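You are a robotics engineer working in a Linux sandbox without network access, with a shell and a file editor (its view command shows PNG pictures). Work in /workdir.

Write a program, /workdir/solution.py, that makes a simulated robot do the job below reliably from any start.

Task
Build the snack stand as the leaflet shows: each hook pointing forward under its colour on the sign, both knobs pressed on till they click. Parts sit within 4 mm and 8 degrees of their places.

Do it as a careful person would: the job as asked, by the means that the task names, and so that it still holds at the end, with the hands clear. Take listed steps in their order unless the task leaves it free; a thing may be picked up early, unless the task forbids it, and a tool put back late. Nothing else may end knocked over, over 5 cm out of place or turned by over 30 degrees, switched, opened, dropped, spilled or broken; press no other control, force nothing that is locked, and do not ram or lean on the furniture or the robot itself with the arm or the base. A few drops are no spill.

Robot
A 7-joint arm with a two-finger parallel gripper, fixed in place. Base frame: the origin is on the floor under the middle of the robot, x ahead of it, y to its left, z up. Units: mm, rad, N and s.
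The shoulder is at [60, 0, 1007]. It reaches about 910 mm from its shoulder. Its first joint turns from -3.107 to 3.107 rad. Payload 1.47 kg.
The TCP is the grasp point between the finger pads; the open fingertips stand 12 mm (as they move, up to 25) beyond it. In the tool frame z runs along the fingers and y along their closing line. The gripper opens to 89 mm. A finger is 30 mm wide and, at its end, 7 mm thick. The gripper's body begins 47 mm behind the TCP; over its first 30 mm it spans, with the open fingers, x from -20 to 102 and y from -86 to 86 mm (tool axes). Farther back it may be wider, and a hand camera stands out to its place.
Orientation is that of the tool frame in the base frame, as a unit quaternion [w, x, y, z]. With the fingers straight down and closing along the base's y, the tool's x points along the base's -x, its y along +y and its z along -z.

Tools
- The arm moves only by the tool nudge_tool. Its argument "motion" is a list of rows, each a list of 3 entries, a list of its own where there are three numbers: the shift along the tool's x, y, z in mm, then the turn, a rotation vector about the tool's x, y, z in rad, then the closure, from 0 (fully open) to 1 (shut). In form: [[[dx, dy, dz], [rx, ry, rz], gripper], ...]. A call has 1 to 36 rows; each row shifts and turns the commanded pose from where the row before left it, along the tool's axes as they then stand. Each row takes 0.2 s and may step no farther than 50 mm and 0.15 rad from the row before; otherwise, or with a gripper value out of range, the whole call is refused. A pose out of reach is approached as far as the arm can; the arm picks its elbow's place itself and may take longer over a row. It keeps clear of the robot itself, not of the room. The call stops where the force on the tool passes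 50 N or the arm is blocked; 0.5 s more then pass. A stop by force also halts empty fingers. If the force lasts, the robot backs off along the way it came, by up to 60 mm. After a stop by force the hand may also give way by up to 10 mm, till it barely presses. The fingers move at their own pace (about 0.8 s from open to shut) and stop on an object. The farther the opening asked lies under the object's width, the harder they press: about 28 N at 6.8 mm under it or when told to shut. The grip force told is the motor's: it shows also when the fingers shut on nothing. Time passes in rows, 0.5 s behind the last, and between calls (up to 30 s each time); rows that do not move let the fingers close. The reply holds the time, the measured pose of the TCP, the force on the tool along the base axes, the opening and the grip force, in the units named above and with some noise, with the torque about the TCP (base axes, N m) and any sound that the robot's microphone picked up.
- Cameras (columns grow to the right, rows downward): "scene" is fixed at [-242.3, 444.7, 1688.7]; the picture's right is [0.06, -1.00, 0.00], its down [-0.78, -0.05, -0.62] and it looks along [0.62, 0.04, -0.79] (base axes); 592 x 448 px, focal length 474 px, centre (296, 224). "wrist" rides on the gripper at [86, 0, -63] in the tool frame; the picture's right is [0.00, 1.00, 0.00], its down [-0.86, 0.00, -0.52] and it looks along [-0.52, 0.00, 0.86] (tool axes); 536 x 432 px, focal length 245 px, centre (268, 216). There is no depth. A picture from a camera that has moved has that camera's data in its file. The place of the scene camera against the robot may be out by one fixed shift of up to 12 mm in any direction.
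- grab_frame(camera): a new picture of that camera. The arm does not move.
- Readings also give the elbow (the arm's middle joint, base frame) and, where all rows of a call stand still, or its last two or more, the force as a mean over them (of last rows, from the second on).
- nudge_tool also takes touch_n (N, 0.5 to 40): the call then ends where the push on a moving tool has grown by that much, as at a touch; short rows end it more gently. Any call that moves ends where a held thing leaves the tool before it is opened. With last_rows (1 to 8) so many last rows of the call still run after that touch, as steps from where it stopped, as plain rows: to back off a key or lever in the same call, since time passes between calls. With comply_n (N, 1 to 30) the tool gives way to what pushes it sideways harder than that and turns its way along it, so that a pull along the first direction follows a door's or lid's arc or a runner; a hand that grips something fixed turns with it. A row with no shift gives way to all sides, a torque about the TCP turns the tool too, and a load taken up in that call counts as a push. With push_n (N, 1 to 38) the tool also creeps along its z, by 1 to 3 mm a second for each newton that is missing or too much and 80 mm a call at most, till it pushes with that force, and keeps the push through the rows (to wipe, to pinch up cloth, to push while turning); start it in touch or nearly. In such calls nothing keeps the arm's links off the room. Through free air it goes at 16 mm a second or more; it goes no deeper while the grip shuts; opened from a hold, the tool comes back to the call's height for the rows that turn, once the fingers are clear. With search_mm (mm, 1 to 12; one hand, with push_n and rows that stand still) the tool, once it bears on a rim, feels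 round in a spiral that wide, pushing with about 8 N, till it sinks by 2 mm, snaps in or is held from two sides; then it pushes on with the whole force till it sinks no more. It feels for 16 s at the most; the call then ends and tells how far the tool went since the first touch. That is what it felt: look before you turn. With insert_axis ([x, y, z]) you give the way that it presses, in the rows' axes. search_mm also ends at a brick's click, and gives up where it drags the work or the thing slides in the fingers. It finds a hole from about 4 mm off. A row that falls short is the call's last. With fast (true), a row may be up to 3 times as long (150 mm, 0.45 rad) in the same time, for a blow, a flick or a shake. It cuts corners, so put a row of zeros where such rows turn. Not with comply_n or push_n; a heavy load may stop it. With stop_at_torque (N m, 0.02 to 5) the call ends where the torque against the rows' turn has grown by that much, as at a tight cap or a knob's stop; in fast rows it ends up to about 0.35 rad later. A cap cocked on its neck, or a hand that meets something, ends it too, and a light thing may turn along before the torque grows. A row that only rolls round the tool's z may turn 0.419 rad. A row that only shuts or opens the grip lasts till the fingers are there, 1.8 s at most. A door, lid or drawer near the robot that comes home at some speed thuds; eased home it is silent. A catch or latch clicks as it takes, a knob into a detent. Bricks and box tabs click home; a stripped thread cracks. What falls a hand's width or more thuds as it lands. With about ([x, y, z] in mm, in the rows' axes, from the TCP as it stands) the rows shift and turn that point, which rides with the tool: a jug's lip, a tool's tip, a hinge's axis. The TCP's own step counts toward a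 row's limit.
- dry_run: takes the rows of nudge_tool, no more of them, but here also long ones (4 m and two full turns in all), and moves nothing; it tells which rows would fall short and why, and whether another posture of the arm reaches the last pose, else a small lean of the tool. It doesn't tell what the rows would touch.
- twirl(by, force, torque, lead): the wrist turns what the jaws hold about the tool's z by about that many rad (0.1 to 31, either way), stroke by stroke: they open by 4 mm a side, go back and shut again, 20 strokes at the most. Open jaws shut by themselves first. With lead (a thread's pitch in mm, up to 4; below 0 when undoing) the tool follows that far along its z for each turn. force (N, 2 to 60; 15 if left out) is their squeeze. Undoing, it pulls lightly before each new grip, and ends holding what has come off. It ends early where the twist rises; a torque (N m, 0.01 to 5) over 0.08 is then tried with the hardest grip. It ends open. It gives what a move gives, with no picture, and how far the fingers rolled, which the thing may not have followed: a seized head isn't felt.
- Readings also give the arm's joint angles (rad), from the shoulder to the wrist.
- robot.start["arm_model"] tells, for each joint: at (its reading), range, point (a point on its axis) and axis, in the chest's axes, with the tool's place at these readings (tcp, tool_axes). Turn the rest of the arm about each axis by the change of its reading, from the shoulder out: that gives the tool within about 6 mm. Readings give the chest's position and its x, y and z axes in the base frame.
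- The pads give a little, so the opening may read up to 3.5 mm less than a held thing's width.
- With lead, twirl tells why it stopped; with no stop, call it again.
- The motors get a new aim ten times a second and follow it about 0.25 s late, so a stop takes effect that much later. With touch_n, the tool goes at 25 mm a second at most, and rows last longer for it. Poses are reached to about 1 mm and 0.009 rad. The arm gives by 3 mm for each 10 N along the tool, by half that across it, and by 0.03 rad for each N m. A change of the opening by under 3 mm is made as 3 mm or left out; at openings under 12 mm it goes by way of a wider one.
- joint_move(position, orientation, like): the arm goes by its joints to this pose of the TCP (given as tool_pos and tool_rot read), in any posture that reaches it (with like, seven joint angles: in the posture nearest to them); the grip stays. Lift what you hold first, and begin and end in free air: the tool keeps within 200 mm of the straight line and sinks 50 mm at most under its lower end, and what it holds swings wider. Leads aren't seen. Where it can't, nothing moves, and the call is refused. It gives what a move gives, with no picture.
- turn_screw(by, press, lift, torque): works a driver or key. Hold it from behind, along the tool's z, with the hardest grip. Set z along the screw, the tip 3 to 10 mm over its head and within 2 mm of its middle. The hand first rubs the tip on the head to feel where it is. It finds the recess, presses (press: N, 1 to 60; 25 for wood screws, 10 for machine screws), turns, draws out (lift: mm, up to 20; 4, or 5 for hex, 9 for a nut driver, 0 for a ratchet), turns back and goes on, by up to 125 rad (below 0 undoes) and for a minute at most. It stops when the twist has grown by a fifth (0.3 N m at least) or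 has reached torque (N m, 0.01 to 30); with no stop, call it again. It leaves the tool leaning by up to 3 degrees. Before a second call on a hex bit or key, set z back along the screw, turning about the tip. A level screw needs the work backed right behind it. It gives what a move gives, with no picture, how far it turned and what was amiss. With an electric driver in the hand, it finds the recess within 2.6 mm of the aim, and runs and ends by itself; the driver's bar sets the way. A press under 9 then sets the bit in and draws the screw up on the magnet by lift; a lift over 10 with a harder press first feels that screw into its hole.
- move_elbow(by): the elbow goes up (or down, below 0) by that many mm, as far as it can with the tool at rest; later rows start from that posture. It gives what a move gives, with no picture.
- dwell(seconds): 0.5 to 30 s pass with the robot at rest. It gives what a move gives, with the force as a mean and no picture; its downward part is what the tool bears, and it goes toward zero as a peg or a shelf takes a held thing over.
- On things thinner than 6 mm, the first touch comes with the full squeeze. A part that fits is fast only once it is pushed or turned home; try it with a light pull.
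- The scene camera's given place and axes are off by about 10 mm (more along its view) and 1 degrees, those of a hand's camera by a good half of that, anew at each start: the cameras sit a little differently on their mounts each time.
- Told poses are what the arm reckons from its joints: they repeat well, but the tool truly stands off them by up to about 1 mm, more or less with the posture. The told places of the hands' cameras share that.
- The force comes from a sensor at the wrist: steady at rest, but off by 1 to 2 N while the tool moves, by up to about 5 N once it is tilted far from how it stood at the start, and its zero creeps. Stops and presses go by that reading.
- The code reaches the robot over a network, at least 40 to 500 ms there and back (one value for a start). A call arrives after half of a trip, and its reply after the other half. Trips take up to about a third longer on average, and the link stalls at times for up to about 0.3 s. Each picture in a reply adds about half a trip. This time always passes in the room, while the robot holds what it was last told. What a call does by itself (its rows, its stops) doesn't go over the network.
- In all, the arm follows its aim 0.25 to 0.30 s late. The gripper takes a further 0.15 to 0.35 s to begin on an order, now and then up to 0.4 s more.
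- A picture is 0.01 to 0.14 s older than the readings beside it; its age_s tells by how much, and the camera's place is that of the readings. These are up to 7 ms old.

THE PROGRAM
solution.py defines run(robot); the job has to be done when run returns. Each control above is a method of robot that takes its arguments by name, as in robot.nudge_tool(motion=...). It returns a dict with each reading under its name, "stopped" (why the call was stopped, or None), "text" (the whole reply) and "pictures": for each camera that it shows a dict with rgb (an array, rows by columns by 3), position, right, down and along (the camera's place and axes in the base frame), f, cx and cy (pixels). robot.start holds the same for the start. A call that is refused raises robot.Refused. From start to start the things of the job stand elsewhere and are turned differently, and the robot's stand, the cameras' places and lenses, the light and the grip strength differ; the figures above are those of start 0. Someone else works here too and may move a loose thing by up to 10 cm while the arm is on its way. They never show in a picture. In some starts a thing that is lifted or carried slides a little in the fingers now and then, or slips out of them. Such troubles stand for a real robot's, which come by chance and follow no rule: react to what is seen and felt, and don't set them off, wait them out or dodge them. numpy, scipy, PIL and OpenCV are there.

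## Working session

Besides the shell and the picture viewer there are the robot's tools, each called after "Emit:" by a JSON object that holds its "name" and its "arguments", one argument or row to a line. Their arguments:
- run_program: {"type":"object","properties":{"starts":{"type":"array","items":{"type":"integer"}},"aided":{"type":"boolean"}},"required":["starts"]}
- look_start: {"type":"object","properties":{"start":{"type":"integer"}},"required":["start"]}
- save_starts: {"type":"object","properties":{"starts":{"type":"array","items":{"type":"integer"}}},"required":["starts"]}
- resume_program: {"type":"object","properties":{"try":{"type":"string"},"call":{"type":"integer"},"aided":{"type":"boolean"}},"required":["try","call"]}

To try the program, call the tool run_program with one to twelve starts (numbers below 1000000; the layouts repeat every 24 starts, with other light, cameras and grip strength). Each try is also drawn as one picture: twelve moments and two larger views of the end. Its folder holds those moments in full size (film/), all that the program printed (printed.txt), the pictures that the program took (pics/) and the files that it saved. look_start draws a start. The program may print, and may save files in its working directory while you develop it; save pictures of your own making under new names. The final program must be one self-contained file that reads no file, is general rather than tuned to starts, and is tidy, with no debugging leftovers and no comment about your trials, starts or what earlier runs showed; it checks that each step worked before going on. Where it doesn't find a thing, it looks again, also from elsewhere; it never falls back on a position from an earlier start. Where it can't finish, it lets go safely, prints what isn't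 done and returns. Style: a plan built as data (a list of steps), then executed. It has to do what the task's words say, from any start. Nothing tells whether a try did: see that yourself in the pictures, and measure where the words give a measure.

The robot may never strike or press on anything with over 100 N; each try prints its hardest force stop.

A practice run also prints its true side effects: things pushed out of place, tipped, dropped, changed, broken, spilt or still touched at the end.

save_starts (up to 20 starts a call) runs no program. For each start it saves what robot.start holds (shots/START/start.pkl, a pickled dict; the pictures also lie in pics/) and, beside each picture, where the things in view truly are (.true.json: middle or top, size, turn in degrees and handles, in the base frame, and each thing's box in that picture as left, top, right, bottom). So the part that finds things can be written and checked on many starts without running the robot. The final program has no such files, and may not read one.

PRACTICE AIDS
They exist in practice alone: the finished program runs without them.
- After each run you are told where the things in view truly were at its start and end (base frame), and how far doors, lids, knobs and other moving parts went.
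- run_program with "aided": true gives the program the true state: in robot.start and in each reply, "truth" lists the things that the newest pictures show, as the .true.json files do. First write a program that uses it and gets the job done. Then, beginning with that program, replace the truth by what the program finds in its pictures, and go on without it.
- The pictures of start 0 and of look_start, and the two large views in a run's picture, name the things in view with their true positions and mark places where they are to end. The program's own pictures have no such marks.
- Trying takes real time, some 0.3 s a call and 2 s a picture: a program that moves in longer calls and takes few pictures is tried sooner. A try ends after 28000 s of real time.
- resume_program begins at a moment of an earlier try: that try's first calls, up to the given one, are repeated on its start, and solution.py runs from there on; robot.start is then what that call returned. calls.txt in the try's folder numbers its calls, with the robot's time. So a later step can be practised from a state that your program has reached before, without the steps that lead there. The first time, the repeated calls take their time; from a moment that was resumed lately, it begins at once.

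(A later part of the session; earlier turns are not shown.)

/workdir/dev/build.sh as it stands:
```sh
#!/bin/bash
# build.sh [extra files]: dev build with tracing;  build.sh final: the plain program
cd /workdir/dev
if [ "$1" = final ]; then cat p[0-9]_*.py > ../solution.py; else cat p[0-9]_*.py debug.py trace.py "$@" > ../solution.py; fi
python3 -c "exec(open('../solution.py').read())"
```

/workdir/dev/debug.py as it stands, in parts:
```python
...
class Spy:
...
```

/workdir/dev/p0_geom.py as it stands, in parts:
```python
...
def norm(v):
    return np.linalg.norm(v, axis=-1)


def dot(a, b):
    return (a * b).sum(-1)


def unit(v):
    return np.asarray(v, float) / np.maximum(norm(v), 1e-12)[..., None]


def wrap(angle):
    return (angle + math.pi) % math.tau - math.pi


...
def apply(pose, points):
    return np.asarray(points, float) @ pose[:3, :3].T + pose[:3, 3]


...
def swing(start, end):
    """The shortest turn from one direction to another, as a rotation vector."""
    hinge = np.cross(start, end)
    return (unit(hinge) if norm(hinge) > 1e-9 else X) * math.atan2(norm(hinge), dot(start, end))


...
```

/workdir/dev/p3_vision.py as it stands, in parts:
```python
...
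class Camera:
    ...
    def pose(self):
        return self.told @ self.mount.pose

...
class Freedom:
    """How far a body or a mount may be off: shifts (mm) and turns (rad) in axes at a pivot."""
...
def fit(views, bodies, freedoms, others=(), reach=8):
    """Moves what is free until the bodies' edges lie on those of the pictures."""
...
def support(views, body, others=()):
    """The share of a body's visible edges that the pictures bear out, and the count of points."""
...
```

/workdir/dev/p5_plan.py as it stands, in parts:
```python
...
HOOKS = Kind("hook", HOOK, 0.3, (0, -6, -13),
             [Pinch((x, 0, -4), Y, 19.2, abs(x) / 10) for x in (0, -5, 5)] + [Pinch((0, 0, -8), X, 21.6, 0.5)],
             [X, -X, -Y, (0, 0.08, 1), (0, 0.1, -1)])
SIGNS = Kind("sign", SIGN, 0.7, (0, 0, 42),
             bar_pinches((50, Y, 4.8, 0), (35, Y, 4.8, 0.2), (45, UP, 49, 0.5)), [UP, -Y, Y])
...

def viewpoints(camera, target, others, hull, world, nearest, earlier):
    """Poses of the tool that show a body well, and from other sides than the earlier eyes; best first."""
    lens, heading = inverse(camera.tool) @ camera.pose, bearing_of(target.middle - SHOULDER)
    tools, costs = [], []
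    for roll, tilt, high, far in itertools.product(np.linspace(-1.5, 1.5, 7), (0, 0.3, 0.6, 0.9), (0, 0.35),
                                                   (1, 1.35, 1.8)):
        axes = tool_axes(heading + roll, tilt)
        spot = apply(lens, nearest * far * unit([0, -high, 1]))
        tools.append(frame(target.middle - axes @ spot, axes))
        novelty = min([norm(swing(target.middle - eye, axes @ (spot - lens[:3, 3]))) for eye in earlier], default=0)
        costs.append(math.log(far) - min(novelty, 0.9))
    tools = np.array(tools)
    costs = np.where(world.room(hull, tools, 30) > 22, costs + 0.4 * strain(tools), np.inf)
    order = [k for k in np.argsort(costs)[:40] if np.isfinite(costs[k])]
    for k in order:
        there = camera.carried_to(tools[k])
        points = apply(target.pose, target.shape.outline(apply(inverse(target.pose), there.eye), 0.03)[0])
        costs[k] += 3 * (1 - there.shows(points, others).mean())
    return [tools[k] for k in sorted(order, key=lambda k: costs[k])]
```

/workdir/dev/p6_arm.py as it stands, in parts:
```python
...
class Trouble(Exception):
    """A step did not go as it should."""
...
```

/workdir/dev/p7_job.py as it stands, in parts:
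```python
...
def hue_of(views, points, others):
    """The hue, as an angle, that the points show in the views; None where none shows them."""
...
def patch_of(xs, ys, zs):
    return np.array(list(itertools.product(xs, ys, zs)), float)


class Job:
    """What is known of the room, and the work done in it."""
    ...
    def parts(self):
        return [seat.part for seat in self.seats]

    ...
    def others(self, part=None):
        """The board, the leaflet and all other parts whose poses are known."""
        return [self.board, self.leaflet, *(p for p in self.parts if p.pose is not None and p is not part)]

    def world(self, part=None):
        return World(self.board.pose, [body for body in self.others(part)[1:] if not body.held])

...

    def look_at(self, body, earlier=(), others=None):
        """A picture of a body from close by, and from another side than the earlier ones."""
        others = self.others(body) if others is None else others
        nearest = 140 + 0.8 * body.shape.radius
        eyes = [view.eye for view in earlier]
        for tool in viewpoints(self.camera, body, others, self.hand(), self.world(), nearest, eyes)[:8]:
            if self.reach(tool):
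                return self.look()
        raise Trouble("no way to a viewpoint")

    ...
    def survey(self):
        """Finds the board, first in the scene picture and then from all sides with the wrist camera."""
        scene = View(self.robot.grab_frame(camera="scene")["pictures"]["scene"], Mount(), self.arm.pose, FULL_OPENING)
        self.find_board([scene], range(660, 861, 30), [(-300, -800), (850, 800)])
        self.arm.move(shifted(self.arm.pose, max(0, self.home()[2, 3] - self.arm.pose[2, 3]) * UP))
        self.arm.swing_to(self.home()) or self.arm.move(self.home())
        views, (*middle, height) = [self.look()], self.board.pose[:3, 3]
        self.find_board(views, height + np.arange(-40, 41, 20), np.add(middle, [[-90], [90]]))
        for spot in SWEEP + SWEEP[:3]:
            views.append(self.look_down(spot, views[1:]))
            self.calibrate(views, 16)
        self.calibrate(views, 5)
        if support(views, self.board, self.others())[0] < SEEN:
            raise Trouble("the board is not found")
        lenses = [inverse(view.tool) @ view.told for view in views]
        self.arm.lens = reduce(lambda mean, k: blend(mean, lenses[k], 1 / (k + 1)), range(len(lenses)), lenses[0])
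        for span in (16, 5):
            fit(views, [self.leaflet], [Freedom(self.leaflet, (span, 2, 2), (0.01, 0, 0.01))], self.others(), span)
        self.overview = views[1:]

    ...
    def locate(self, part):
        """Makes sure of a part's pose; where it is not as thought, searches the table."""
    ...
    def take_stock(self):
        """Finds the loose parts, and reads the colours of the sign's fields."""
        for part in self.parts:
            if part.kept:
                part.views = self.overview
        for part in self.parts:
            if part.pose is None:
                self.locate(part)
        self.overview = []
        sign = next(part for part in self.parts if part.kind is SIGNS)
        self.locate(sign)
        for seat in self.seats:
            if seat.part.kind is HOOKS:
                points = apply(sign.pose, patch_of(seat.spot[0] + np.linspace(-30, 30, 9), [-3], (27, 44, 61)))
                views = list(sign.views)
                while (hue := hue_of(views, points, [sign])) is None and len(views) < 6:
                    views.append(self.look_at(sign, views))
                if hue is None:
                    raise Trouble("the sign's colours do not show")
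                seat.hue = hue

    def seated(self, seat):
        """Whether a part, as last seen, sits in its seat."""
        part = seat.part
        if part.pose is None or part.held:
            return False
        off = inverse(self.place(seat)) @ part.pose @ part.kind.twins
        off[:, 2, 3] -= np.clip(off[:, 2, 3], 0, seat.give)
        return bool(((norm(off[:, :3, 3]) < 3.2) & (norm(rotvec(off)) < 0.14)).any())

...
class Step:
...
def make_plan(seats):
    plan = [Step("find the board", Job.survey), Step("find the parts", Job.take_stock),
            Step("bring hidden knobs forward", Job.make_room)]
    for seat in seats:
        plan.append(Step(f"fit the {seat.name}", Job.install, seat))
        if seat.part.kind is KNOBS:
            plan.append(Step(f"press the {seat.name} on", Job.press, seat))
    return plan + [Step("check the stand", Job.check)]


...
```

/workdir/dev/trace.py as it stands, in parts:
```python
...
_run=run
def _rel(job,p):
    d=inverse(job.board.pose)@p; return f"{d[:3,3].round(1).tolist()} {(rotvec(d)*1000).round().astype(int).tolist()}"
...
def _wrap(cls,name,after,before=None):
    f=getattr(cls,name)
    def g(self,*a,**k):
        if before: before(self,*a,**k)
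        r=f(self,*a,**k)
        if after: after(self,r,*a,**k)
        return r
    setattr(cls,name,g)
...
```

```bash
cd /workdir/dev; cat debug.py trace.py tools.py env.py mont.py only_survey.py; ls ../runs; cat ../runs/009_start2/printed.txt | grep -v "^refit" | head -80
```

```text
import pickle as _pk, time as _time
np.set_printoptions(suppress=True,precision=2,linewidth=200)
class Spy:
    def __init__(s,r):
        s.r=r; s.start=r.start; s.Refused=r.Refused; s.n=0; s.last=r.start; s.truth=r.start.get('truth'); s.tag=''; s.quiet=False
    def __getattr__(s,name):
        f=getattr(s.r,name)
        def call(**k):
            o=f(**k); s.n+=1
            if o.get('truth'): s.truth=o['truth']
            if name=='grab_frame':
                o2=dict(o); o2['tool']=pose_in(s.last); o2['opening']=s.last['opening']; _pk.dump(o2,open(f'p{s.n:03d}.pkl','wb')); print(f'  #{s.n} picture',k['camera'])
            elif 'tool_pos' in o and name!='dry_run':
                s.last=o
                known=('time_s','tool_pos','tool_rot','ft_force','moment','opening','finger_force','joint angles','elbow','chest','joints allow','mean force')
                extra=[l.replace('the force on the tool changed by as much as was asked; the commanded pose now lies on the row\'s line, as far along as the tool got','TOUCH') for l in o['text'].split('\n') if not l.startswith(known)]
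                opt={a:b for a,b in k.items() if a not in('motion','position','orientation','like')}
                if not s.quiet: print(f"  #{s.n} {name[:5]}{len(k.get('motion',[]))} {opt or ''} t={o['time_s']} p={o['tool_pos']} F={o['ft_force']} M={o['moment']} o={o['opening']}/{o['finger_force']} q={np.round(o['joint angles'],1).tolist()} ez={o['elbow'][2]:.0f}",*extra)
            return o
        return call


# ---- dev tracing
_run=run
def _rel(job,p):
    d=inverse(job.board.pose)@p; return f"{d[:3,3].round(1).tolist()} {(rotvec(d)*1000).round().astype(int).tolist()}"
_names={'post':'stand post','rail':'hook rail','hook':'packet hook','sign':'snack sign','knob':'end knob'}
def _truth(job,part,pose):
    T=[t for t in (job.robot.truth or []) if t['name']==_names[part.kind.name]]
    if not T or pose is None: return ''
    m=apply(pose,part.shape.middle); t=min(T,key=lambda t:norm(m-t['centre']))
    return f"| est-true {(job.board.pose[:3,:3].T@(m-t['centre'])).round(1).tolist()} true {apply(inverse(job.board.pose),t['centre']).round().tolist()} yaw {t['yaw']} tilt {t['tilt']}"
def _wrap(cls,name,after,before=None):
    f=getattr(cls,name)
    def g(self,*a,**k):
        if before: before(self,*a,**k)
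        r=f(self,*a,**k)
        if after: after(self,r,*a,**k)
        return r
    setattr(cls,name,g)
def _state(job,tag):
    _pk.dump(dict(board=job.board.pose,leaflet=job.leaflet.pose,mount=job.arm.mount.pose,lens=job.arm.lens,parts=[(p.kind.name,p.pose,p.held) for p in job.parts],views=[[v.n for v in p.views] for p in job.parts],overview=[v.n for v in job.overview],tag=tag),open(f's{job.robot.n:03d}_{tag}.pkl','wb'))
_wrap(Arm,'look',lambda a,v:setattr(v,'n',a.robot.n))
_wrap(Job,'find_board',lambda j,r,v,*a:print('BOARD',j.board.pose[:3,3],'yaw %.4f'%bearing_of(j.board.pose[:3,0]),'support %.2f'%support(v,j.board)[0]))
_wrap(Job,'calibrate',lambda j,r,v,*a:print('CAL',j.board.pose[:3,3],'yaw %.4f'%bearing_of(j.board.pose[:3,0]),'mount',j.arm.mount.pose[:3,3],rotvec(j.arm.mount.pose)*1000,'support %.2f'%support(v,j.board,j.others())[0]))
_wrap(Job,'survey',lambda j,r:(print('LEAFLET',_rel(j,j.leaflet.pose),'lens',j.arm.lens[:3,3]),_state(j,'survey')))
_wrap(Job,'identify',lambda j,r,p:(print('IDENT',p.kind.name,r,_rel(j,p.pose),[round(support([v],p,j.others(p))[0],2) for v in p.views],_truth(j,p,p.pose)),_state(j,'ident')))
_wrap(Job,'refit',lambda j,r,p,v,*a:print('   refit',p.kind.name,'%.2f/%d'%r,_rel(j,p.pose)))
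_wrap(Job,'refit_held',lambda j,r,p:(print('HELD',p.kind.name,'off %.1f'%r[1],'vs grip',(p.pose@j.grasp.grip)[:3,3],rotvec(p.pose@j.grasp.grip)*1000,'%.2f/%d'%support([r[0]],p,j.others(p)),_truth(j,p,r[0].tool@p.pose)),_state(j,'held')))
_wrap(Job,'misplacement',lambda j,r,over,v:over and print('MISPLACED',[(j.board.pose[:3,:3].T@(apply(r@j.place(s),q)-apply(j.place(s),q)))[:2].round(1).tolist() for s,q in over]))
_wrap(Job,'lower',lambda j,r,p,g,rise:print('LOWERED left %.1f of %.0f'%(r,rise),_rel(j,j.arm.pose@p.pose)))
_wrap(Job,'pick',None,lambda j,p,t:print('PICK',p.kind.name,'cost %.1f'%t.cost,t.pinch.point,'spot',apply(inverse(t.grip),t.pinch.point).round().tolist(),'tilt %.2f -> %.2f'%(tilt_of(t.take),tilt_of(t.goal@t.grip)),'goal',_rel(j,t.goal)))
_wrap(Job,'take_stock',lambda j,r:print('HUES',[s.hue and round(s.hue,2) for s in j.seats]))
for _n in ('install','press'): _wrap(Job,_n,None,lambda j,s,_n=_n:print('=====',_n,s.name,'cpu %.0f'%_time.process_time()))
def run(robot):
    _run(Spy(robot))
import pickle,json,sys,glob,time
np.set_printoptions(suppress=True,precision=2,linewidth=170)
def pose_of(r):
    w,x,y,z=r['tool_rot']; return frame(r['tool_pos'],Rotation.from_quat([x,y,z,w]).as_matrix())
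def load_start(n): return pickle.load(open(f'/workdir/shots/{n}/start.pkl','rb'))
def load_view(f,mount,cam='wrist',smount=None):
    o=pickle.load(open(f,'rb'))
    if cam not in o['pictures']: cam='scene'; mount=smount or Mount()
    cp=lambda p:frame(p['position'],Rotation.from_matrix(np.array([p['right'],p['down'],p['along']]).T).as_matrix())
    if 'tool' in o: T=o['tool']
    else:
        s0=load_start(int(f.split('_start')[1].split('/')[0]))
        T=cp(o['pictures'][cam])@inverse(cp(s0['pictures']['wrist']))@pose_of(s0)
    v=View(o['pictures'][cam],mount,T,o.get('opening',88.7)); v.truth=o.get('truth'); v.name=f; v.cam=cam; return v
def draw(view,bodies,others=(),box=None,scale=2,gamma=.7,spacing=3):
    im=(255*(np.clip(view.rgb,0,255)/255)**gamma).astype(np.uint8)[:,:,::-1]
    x0,y0,x1,y1=box or (0,0,im.shape[1],im.shape[0])
    im=cv2.copyMakeBorder(im,400,400,400,400,cv2.BORDER_CONSTANT)[y0+400:y1+400,x0+400:x1+400]
    im=cv2.resize(im,None,fx=scale,fy=scale,interpolation=cv2.INTER_CUBIC)
    for b in bodies:
        pts,px,n=view.edges(b,[*bodies,*others],spacing)
        for p in px:
            q=((p-[x0,y0]+.5)*scale-.5)*16
            cv2.circle(im,(int(q[0]),int(q[1])),int(16*(1 if scale>2.5 else .6)),(0,0,255),-1,cv2.LINE_AA,4)
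    return im
def zoom(view,bodies,at,r=40,size=400,others=(),**k):
    c=np.clip(np.round(view.project(np.array([at],float))[0]).astype(int),-100,600)
    return draw(view,bodies,others,(c[0]-r,c[1]-r,c[0]+r,c[1]+r),size/(2*r),**k)
def label(im,t):
    im=np.ascontiguousarray(im); cv2.putText(im,str(t),(3,13),0,.45,(0,255,255),1,cv2.LINE_AA); return im
def sheet(ims,cols=3,out='/workdir/v/m.png'):
    h=max(i.shape[0] for i in ims); w=max(i.shape[1] for i in ims); rows=(len(ims)+cols-1)//cols
    M=np.zeros((rows*h,cols*w,3),np.uint8)
    for k,i in enumerate(ims): M[k//cols*h:k//cols*h+i.shape[0],k%cols*w:k%cols*w+i.shape[1]]=i
    cv2.imwrite(out,M)
def truth_of(start): return json.load(open(f'/workdir/shots/{start%24}/pics/000_scene.true.json'))['things']
def true_board(start):
    T=truth_of(start)
    sg=[t for t in T if t['name']=='snack sign'][0]; yaw=math.radians(sg['yaw']); U=turn(UP*yaw)[:,0]; V=turn(UP*yaw)[:,1]
    O=np.array(sg['centre'],float)+295*U-60*V
    u,v=round(O@U/10)*10,round(O@V/5)*5
    return frame(u*U+v*V+749*UP,turn(UP*yaw))
def rel(B,p):
    d=inverse(B)@p; return d[:3,3].round(1).tolist(),(rotvec(d)*1000).round().astype(int).tolist()
for f in sorted(__import__('glob').glob('/workdir/dev/p[0-9]_*.py'))+['/workdir/dev/tools.py']: exec(compile(open(f).read(),f,'exec'))
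import sys,pickle,cv2,numpy as np
def load(f):
    if f.endswith('.pkl'):
        o=pickle.load(open(f,'rb')); p=o['pictures']; p=p.get('wrist') or p.get('scene'); return np.ascontiguousarray(p['rgb'][:,:,::-1])
    return cv2.imread(f)
def mont(ims,out,cols=3,scale=1.):
    ims=[cv2.resize(i,None,fx=scale,fy=scale,interpolation=cv2.INTER_CUBIC if scale>1 else cv2.INTER_AREA) for i in ims]
    h=max(i.shape[0] for i in ims); w=max(i.shape[1] for i in ims)
    rows=(len(ims)+cols-1)//cols
    M=np.zeros((rows*h,cols*w,3),np.uint8)
    for k,i in enumerate(ims): M[k//cols*h:k//cols*h+i.shape[0],k%cols*w:k%cols*w+i.shape[1]]=i
    cv2.imwrite(out,M)
if __name__=='__main__':
    cols=int(sys.argv[1]); sc=float(sys.argv[2]); ims=[]
    for f in sys.argv[3:]:
        im=load(f); cv2.putText(im,f.split('/')[-1][:30],(4,14),0,.5,(0,255,255),1); ims.append(im)
    mont(ims,'/workdir/v/m.png',cols,sc)
_plan=make_plan
def make_plan(seats): return _plan(seats)[:2]
003_start3
004_start2
005_start0
006_start17
006_start2
006_start5
007_start1
008_start2
009_start0
009_start2
  #1 picture scene
BOARD [431.76 -66.61 732.54] yaw -1.5587 support 0.51
  #2 nudge1  t=2.5 p=[378.1, 88.7, 1117.4] F=[0.0, -0.2, 0.0] M=[0.03, 0.0, 0.0] o=88.8/0.1 q=[1.5, -0.8, -0.7, 2.0, -0.5, 1.7, -2.3] ez=1240
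  #3 joint0  t=5.5 p=[371.6, -67.3, 1092.0] F=[0.1, 0.0, 0.1] M=[-0.03, 0.01, 0.01] o=88.8/0.1 q=[-0.3, -0.9, 0.0, 2.5, 0.2, 1.1, -0.4] ez=1227
  #4 picture wrist
BOARD [431.82 -75.68 753.34] yaw -1.5724 support 0.45
  #5 nudge11  t=9.6 p=[423.3, 172.7, 925.0] F=[0.1, -0.3, 0.3] M=[0.04, 0.0, 0.0] o=88.8/0.0 q=[-0.4, -0.3, 0.8, 2.3, 0.2, 1.0, 1.2] ez=1300
  #6 picture wrist
CAL [431.61 -73.62 754.37] yaw -1.5763 mount [-2.08  0.43 -0.67] [ 0.65 -1.17  3.7 ] support 0.47
  #7 nudge10  t=12.7 p=[386.6, -124.0, 926.0] F=[0.0, 0.0, -0.2] M=[-0.02, 0.02, -0.01] o=88.8/0.1 q=[-0.7, -0.4, 0.3, 2.5, 0.1, 1.0, 0.8] ez=1298
  #8 picture wrist
CAL [434.49 -70.99 747.72] yaw -1.5742 mount [-5.35 -3.04  5.37] [ 0.44 -0.04  1.85] support 0.50
  #9 nudge10  t=15.9 p=[425.2, -402.2, 926.1] F=[0.0, -0.3, 0.0] M=[0.03, 0.01, 0.0] o=88.8/0.0 q=[-0.9, 0.3, 0.0, 1.8, -0.0, 1.1, 0.0] ez=1274
  #10 picture wrist
CAL [435.04 -69.41 744.78] yaw -1.5719 mount [-5.88 -3.56  8.52] [ 1.22 -0.73 -0.83] support 0.50
  #11 nudge30  t=23.3 p=[553.5, 155.0, 926.2] F=[0.2, -0.3, 0.0] M=[0.04, 0.03, 0.0] o=88.8/0.0 q=[-0.3, 0.2, 0.7, 1.9, -0.2, 1.0, -1.3] ez=1281
  #12 picture wrist
CAL [434.55 -70.11 747.06] yaw -1.5716 mount [-4.87 -2.41  6.38] [ 2.33 -1.25 -1.31] support 0.49
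  #13 nudge17  t=28.1 p=[605.7, -243.3, 926.6] F=[0.1, 0.2, 0.1] M=[-0.03, 0.01, 0.0] o=88.8/0.0 q=[-0.6, 0.5, 0.2, 1.5, -0.1, 1.1, -0.4] ez=1245
  #14 picture wrist
CAL [434.53 -70.11 747.22] yaw -1.5716 mount [-4.79 -2.31  6.19] [ 2.43 -1.33 -1.37] support 0.49
  #15 nudge21  t=33.7 p=[371.9, 269.3, 925.2] F=[0.0, 0.1, 0.0] M=[-0.02, 0.0, -0.01] o=88.8/0.0 q=[-0.1, -0.2, 0.8, 2.3, 0.2, 1.0, -1.5] ez=1302
  #16 picture wrist
CAL [434.63 -70.12 747.95] yaw -1.5717 mount [-4.67 -1.47  5.54] [ 4.35 -1.74 -1.32] support 0.49
  #17 nudge24  t=40.2 p=[423.7, -87.4, 925.2] F=[0.0, -0.1, -0.3] M=[0.01, 0.01, 0.0] o=88.8/0.1 q=[-0.8, -0.3, 0.5, 2.4, 0.2, 1.0, -0.2] ez=1300
  #18 picture wrist
CAL [434.63 -70.1  747.79] yaw -1.5719 mount [-4.6  -1.52  5.7 ] [ 4.3  -1.89 -1.18] support 0.49
  #19 nudge11  t=44.0 p=[306.5, -382.0, 940.1] F=[-0.1, -0.1, -0.2] M=[-0.02, -0.03, 0.0] o=88.8/0.2 q=[-1.0, -0.1, -0.2, 2.2, 0.4, 0.9, -1.5] ez=1303
  #20 picture wrist
CAL [434.65 -70.05 748.56] yaw -1.5715 mount [-4.61 -0.99  5.06] [ 4.78 -1.94 -1.27] support 0.49
CAL [434.65 -70.05 748.57] yaw -1.5715 mount [-4.61 -0.99  5.06] [ 4.78 -1.94 -1.25] support 0.49
LEAFLET [-345.0, 171.0, -1.0] [-517, 0, 0] lens [ 85.9   -0.34 -62.8 ]
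  #21 nudge13  t=49.5 p=[375.2, -68.9, 1107.9] F=[-0.3, 0.0, -0.4] M=[-0.02, -0.08, 0.02] o=88.8/0.0 q=[-0.3, -0.9, 0.0, 2.5, 0.2, 1.1, -0.4] ez=1232
  #22 joint0  t=50.4 p=[374.2, -69.9, 1108.6] F=[-0.3, 0.0, -0.2] M=[-0.03, -0.08, 0.01] o=88.8/0.1 q=[-0.3, -0.9, 0.0, 2.5, 0.2, 1.1, -0.4] ez=1232
  #23 nudge13  t=56.6 p=[282.9, 249.2, 943.6] F=[0.0, -0.3, 0.0] M=[0.04, -0.01, 0.0] o=88.8/0.0 q=[-0.0, -0.6, 0.8, 2.5, 0.5, 1.2, 0.1] ez=1265
  #24 picture wrist
  #25 nudge21  t=61.9 p=[289.0, 299.5, 914.9] F=[-0.1, -0.1, -0.1] M=[0.0, -0.03, 0.0] o=88.8/0.1 q=[0.3, -0.3, 0.6, 2.5, 0.2, 0.9, -1.5] ez=1300
  #26 picture wrist
   refit rail 0.52/358 [-337.5, -127.4, 0.0] [16, -297, -3048]
   refit rail 0.52/357 [-337.7, -127.3, 0.0] [15, -287, -3049]
   refit rail 0.22/340 [-339.6, -135.8, 6.6] [93, -2331, -2034]
   refit rail 0.32/354 [-267.8, -161.2, -3.4] [1280, -4, 5]
   refit rail 0.30/370 [-305.8, -161.3, -3.6] [1264, -4, 5]
   refit rail 0.39/351 [-306.8, -125.0, 0.1] [14, -301, -3047]
   refit rail 0.52/355 [-337.5, -127.3, 0.0] [-189, -10, 79]
   refit rail 0.52/355 [-337.6, -127.2, 0.0] [-187, -10, 79]
   refit rail 0.22/339 [-341.3, -114.1, 3.5] [1433, 50, 66]
   refit rail 0.32/347 [-266.6, -187.1, -10.9] [-13, -2012, -2410]
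   refit rail 0.31/369 [-304.2, -182.3, 3.0] [-8, 2528, 1858]
   refit rail 0.38/351 [-306.8, -125.0, 0.1] [-198, -9, 80]
IDENT rail True [-337.6, -127.2, 0.0] [-187, -10, 79] [np.float64(0.59), np.float64(0.46)] | est-true [0.1, -2.3, -0.6] true [-338.0, -123.0, 11.0] yaw 94.0 tilt 0
  #27 nudge36  t=72.8 p=[276.7, -122.1, 845.4] F=[0.1, 0.1, -0.2] M=[-0.03, 0.01, 0.0] o=88.8/0.0 q=[-0.6, -0.6, 0.1, 3.0, 0.1, 0.8, 0.7] ez=1276
  #28 nudge11  t=75.7 p=[271.8, -249.4, 825.3] F=[-0.2, -0.1, -0.2] M=[0.0, -0.02, 0.0] o=88.8/0.0 q=[-1.0, -0.2, 0.1, 2.7, 0.1, 0.6, 1.5] ez=1304
  #29 picture wrist
  #30 nudge30  t=82.6 p=[231.6, -293.0, 845.8] F=[0.0, -0.1, -0.1] M=[0.0, 0.0, 0.01] o=88.8/0.0 q=[-0.7, -0.2, -0.4, 2.7, -0.1, 0.7, -1.6] ez=1303
  #31 picture wrist
   refit knob 0.27/140 [186.5, -166.1, -6.7] [-222, 80, 1088]
   refit knob 0.20/133 [178.2, -166.8, 10.3] [-1668, -665, -1830]
   refit knob 0.24/175 [182.6, -169.0, 20.3] [-2002, -1124, -1278]
   refit knob 0.26/139 [186.5, -165.7, -6.8] [25, -296, -2852]
   refit knob 0.25/132 [186.0, -163.0, 19.6] [2995, 768, -24]
   refit knob 0.16/144 [182.1, -169.9, -0.7] [737, -1301, 840]
   refit knob 0.25/139 [186.3, -166.0, -6.8] [-102, -237, -2017]
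   refit knob 0.67/154 [194.2, -146.3, 11.5] [856, -1428, 836]
   refit knob 0.28/161 [190.8, -148.5, 22.4] [1293, -1961, 677]
   refit knob 0.26/141 [186.5, -166.2, -6.7] [-228, -9, 291]
   refit knob 0.26/132 [186.1, -163.0, 19.7] [767, -3027, 88]
   refit knob 0.08/146 [170.4, -195.1, 5.6] [-1820, -1076, -1355]
IDENT knob True [194.2, -146.3, 11.5] [856, -1428, 836] [np.float64(0.57), np.float64(0.73)] | est-true [-0.4, -0.2, -0.3] true [188.0, -159.0, 11.0] yaw 148.0 tilt 90
  #32 nudge9  t=87.8 p=[312.1, -49.7, 851.6] F=[-0.5, 0.2, -0.3] M=[-0.03, -0.07, 0.01] o=88.8/0.0 q=[-0.2, -0.6, -0.0, 2.9, -0.0, 0.8, -1.7] ez=1279
  #33 picture wrist
  #34 nudge31  t=95.0 p=[304.0, 7.4, 832.9] F=[0.1, 0.0, 0.0] M=[-0.02, 0.01, 0.01] o=88.8/0.1 q=[-0.4, -0.7, 0.5, 3.0, 0.4, 0.8, 1.2] ez=1267
  #35 picture wrist
   refit knob 0.60/124 [-73.8, -110.4, 11.3] [1296, -1169, 1272]
   refit knob 0.60/125 [-73.8, -110.4, 11.3] [1296, -1171, 1272]
   refit knob 0.25/154 [-75.8, -116.8, 23.4] [2119, -1547, 798]
   refit knob 0.17/134 [-70.0, -133.9, 4.1] [1199, -1142, 1299]
   refit knob 0.24/124 [-65.9, -127.2, -2.3] [101, -178, -1298]
   refit knob 0.19/143 [-73.2, -128.7, 25.0] [2687, -1524, -125]
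   refit knob 0.24/122 [-73.4, -138.3, 12.0] [-1166, -1276, -1130]
```

View /workdir/start0/pics/000_scene.png

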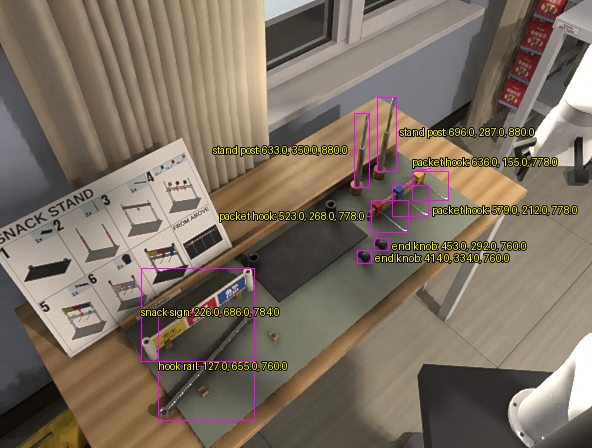

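```bash
cd /workdir/dev; python3 - <<'E'
import re
s=open('p5_plan.py').read()
s=s.replace('''def viewpoints(camera, target, others, hull, world, nearest, earlier):
    """Poses of the tool that show a body well, and from other sides than the earlier eyes; best first."""''','''def viewpoints(camera, target, others, hull, world, nearest, earlier, side):
    """Poses of the tool that show a body well, from a side, and unlike the earlier eyes; best first."""''')
s=s.replace('''        novelty = min([norm(swing(target.middle - eye, axes @ (spot - lens[:3, 3]))) for eye in earlier], default=0)
        costs.append(math.log(far) - min(novelty, 0.9))''','''        sight = unit(axes @ (spot - lens[:3, 3]))
        novelty = min([norm(swing(target.middle - eye, sight)) for eye in earlier], default=0.9)
        costs.append(math.log(far) - min(novelty, 0.9) + (novelty < 0.1) + 4 * dot(sight, side))''')
open('p5_plan.py','w').write(s)
s=open('p7_job.py').read()
s=s.replace('''    def look_at(self, body, earlier=(), others=None):''','''    def look_at(self, body, earlier=(), others=None, side=np.zeros(3)):''')
s=s.replace('''self.world(), nearest, eyes)[:8]''','''self.world(), nearest, eyes, side)[:8]''')
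s=s.replace('''        for span in (16, 5):
            fit(views, [self.leaflet], [Freedom(self.leaflet, (span, 2, 2), (0.01, 0, 0.01))], self.others(), span)
''','')
old=s[s.index("        sign = next(part for part in self.parts if part.kind is SIGNS)"):s.index("    def seated")]
new='''
    def read_sign(self):
        """Reads the colour of the sign's field over each hook's seat."""
        sign = next(part for part in self.parts if part.kind is SIGNS)
        seats, views = [seat for seat in self.seats if seat.part.kind is HOOKS], []
        self.locate(sign)
        for _ in range(4):
            views.append(self.look_at(sign, views, side=-sign.pose[:3, 1]))
            fields = [patch_of(seat.spot[0] + np.linspace(-30, 30, 9), [-3], (27, 44, 61)) for seat in seats]
            hues = [hue_of(views, apply(sign.pose, points), self.others()) for points in fields]
            if None not in hues and all(abs(wrap(a - b)) > 0.35 for a, b in itertools.combinations(hues, 2)):
                for seat, seat.hue in zip(seats, hues):
                    pass
                return
        raise Trouble("the sign's colours do not show")

'''
new=new.replace('''                for seat, seat.hue in zip(seats, hues):
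                    pass
''','''                for seat, hue in zip(seats, hues):
                    seat.hue = hue
''')
s=s.replace(old,new)
s=s.replace('"""Finds the loose parts, and reads the colours of the sign\'s fields."""','"""Finds the loose parts."""')
s=s.replace('''            Step("bring hidden knobs forward", Job.make_room)]''','''            Step("read the sign", Job.read_sign), Step("bring hidden knobs forward", Job.make_room)]''')
open('p7_job.py','w').write(s)
s=open('trace.py').read()
s=s.replace("_wrap(Job,'take_stock'","_wrap(Job,'read_sign'")
s=s.replace("[round(support([v],p,j.others(p))[0],2) for v in p.views]","[round(float(support([v],p,j.others(p))[0]),2) for v in p.views]")
s=s.replace("_wrap(Job,'refit',lambda j,r,p,v,*a:print('   refit',p.kind.name,'%.2f/%d'%r,_rel(j,p.pose)))","_wrap(Job,'refit',lambda j,r,p,v,*a:print('      refit',p.kind.name,'%.2f/%d'%r,_rel(j,p.pose)))")
s=s.replace("def run(robot):\n    _run(Spy(robot))","""_print=print
def print(*a,**k):
    with open('trace.txt','a') as f: _print(*a,file=f)
    if a and not str(a[0]).startswith((' ','BOARD','CAL','LEAF','IDENT','HELD','MISPL','LOWER','PICK','HUE','=====')): _print(*a)
def run(robot):
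    try: _run(Spy(robot))
    except Exception:
        import traceback; print(traceback.format_exc())""")
open('trace.py','w').write(s)
E
./build.sh
```

```text
(no output)
```

Emit:
{"name": "run_program", "arguments": {
  "starts": [2,0],
  "aided": true
}}

```text
start 2: the program ran to its end; ended at 1715 s after 620 calls; force stops 0; side effects: stand knob on the floor; picture: runs/010_start2/film.png
truly, at the start (base frame, mm): stand post middle [545.0, -300.0, 880.0], turned -90.0 degrees; stand post middle [545.0, -390.0, 880.0], turned -90.0 degrees; packet hook middle [409.0, -440.0, 778.0], turned -90.0 degrees; packet hook middle [409.0, -280.0, 778.0], turned -90.0 degrees; packet hook middle [409.0, -360.0, 778.0], turned -90.0 degrees; hook rail middle [312.0, 268.0, 760.0], turned 94.0 degrees; snack sign middle [495.0, 225.0, 784.0], turned -90.0 degrees; end knob middle [311.0, 2.0, 760.0], turned 5.0 degrees; end knob middle [276.0, -258.0, 760.0], turned 148.0 degrees; grey work board middle [435.0, -70.0, 761.0], turned -90.0 degrees; stand foot middle [492.0, -70.0, 768.0], turned -90.0 degrees
truly, at the end (base frame, mm): stand post middle [535.0, 55.0, 886.0], turned -120.0 degrees; stand post middle [535.0, -195.0, 886.0], turned -74.0 degrees; packet hook middle [489.0, 9.0, 932.0], turned -90.0 degrees; packet hook middle [489.0, -71.0, 932.0], turned -90.0 degrees; packet hook middle [489.0, -149.0, 932.0], turned -90.0 degrees; hook rail middle [535.0, -70.0, 926.0], turned -90.0 degrees; snack sign middle [536.0, -70.0, 972.0], turned -90.0 degrees; end knob middle [311.0, 0.0, 761.0], turned -84.0 degrees; grey work board middle [435.0, -70.0, 761.0], turned -90.0 degrees; stand foot middle [493.0, -70.0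, 768.0], turned -90.0 degrees
truly, parts that move: left curtain slides from 0 (shut) to 806 (open) mm: 644.6 at the start, 644.6 to 644.6 on the way, 644.6 at the end
fit the left knob: a knob is not found
fit the left knob: a knob is not found
fit the left knob: no grip on the knob
fit the left knob: a knob is not found
fit the left knob: a knob is not found
fit the left knob: no grip on the knob
fit the left knob: no grip on the knob
fit the left knob: the arm fell short
fit the left knob: the arm fell short
fit the left knob: the arm fell short
not done: fit the left knob, press the left knob on, fit the right knob, press the right knob on, check the stand

start 0: the program ran to its end; ended at 238 s after 123 calls; force stops 0; side effects: none; picture: runs/010_start0/film.png
truly, at the start (base frame, mm): stand post middle [633.0, 350.0, 880.0], turned -45.0 degrees; stand post middle [696.0, 287.0, 880.0], turned -45.0 degrees; packet hook middle [636.0, 155.0, 778.0], turned -45.0 degrees; packet hook middle [523.0, 268.0, 778.0], turned -45.0 degrees; packet hook middle [579.0, 212.0, 778.0], turned -45.0 degrees; hook rail middle [127.0, 655.0, 760.0], turned 147.0 degrees; snack sign middle [226.0, 686.0, 784.0], turned -45.0 degrees; end knob middle [414.0, 334.0, 760.0], turned 53.0 degrees; end knob middle [453.0, 292.0, 760.0], turned 58.0 degrees
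truly, at the end (base frame, mm): stand post middle [633.0, 350.0, 880.0], turned -45.0 degrees; stand post middle [696.0, 287.0, 880.0], turned -45.0 degrees; packet hook middle [636.0, 155.0, 778.0], turned -45.0 degrees; packet hook middle [523.0, 268.0, 778.0], turned -45.0 degrees; packet hook middle [579.0, 212.0, 778.0], turned -45.0 degrees; hook rail middle [127.0, 655.0, 760.0], turned 147.0 degrees; snack sign middle [226.0, 686.0, 784.0], turned -45.0 degrees; end knob middle [414.0, 334.0, 760.0], turned 53.0 degrees; end knob middle [453.0, 292.0, 760.0], turned 58.0 degrees; grey work board middle [392.0, 435.0, 761.0], turned -45.0 degrees; stand foot middle [433.0, 476.0, 768.0], turned -45.0 degrees
truly, parts that move: left curtain slides from 0 (shut) to 806 (open) mm: 644.6 at the start, 644.6 to 644.6 on the way, 644.6 at the end
read the sign: the arm fell short
fit the left post: the post is not where it was
fit the left post: the post is not where it was
fit the left post: the post is not where it was
fit the left post: the post is not where it was
fit the left post: the post is not where it was
fit the left post: the post is not where it was
fit the left post: the post is not where it was
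fit the left post: the post is not where it was
fit the left post: the post is not where it was
not done: fit the left post, fit the right post, fit the rail, fit the left hook, fit the middle hook, fit the right hook, fit the sign, fit the left knob, press the left knob on, fit the right knob, press the right knob on, check the stand
```

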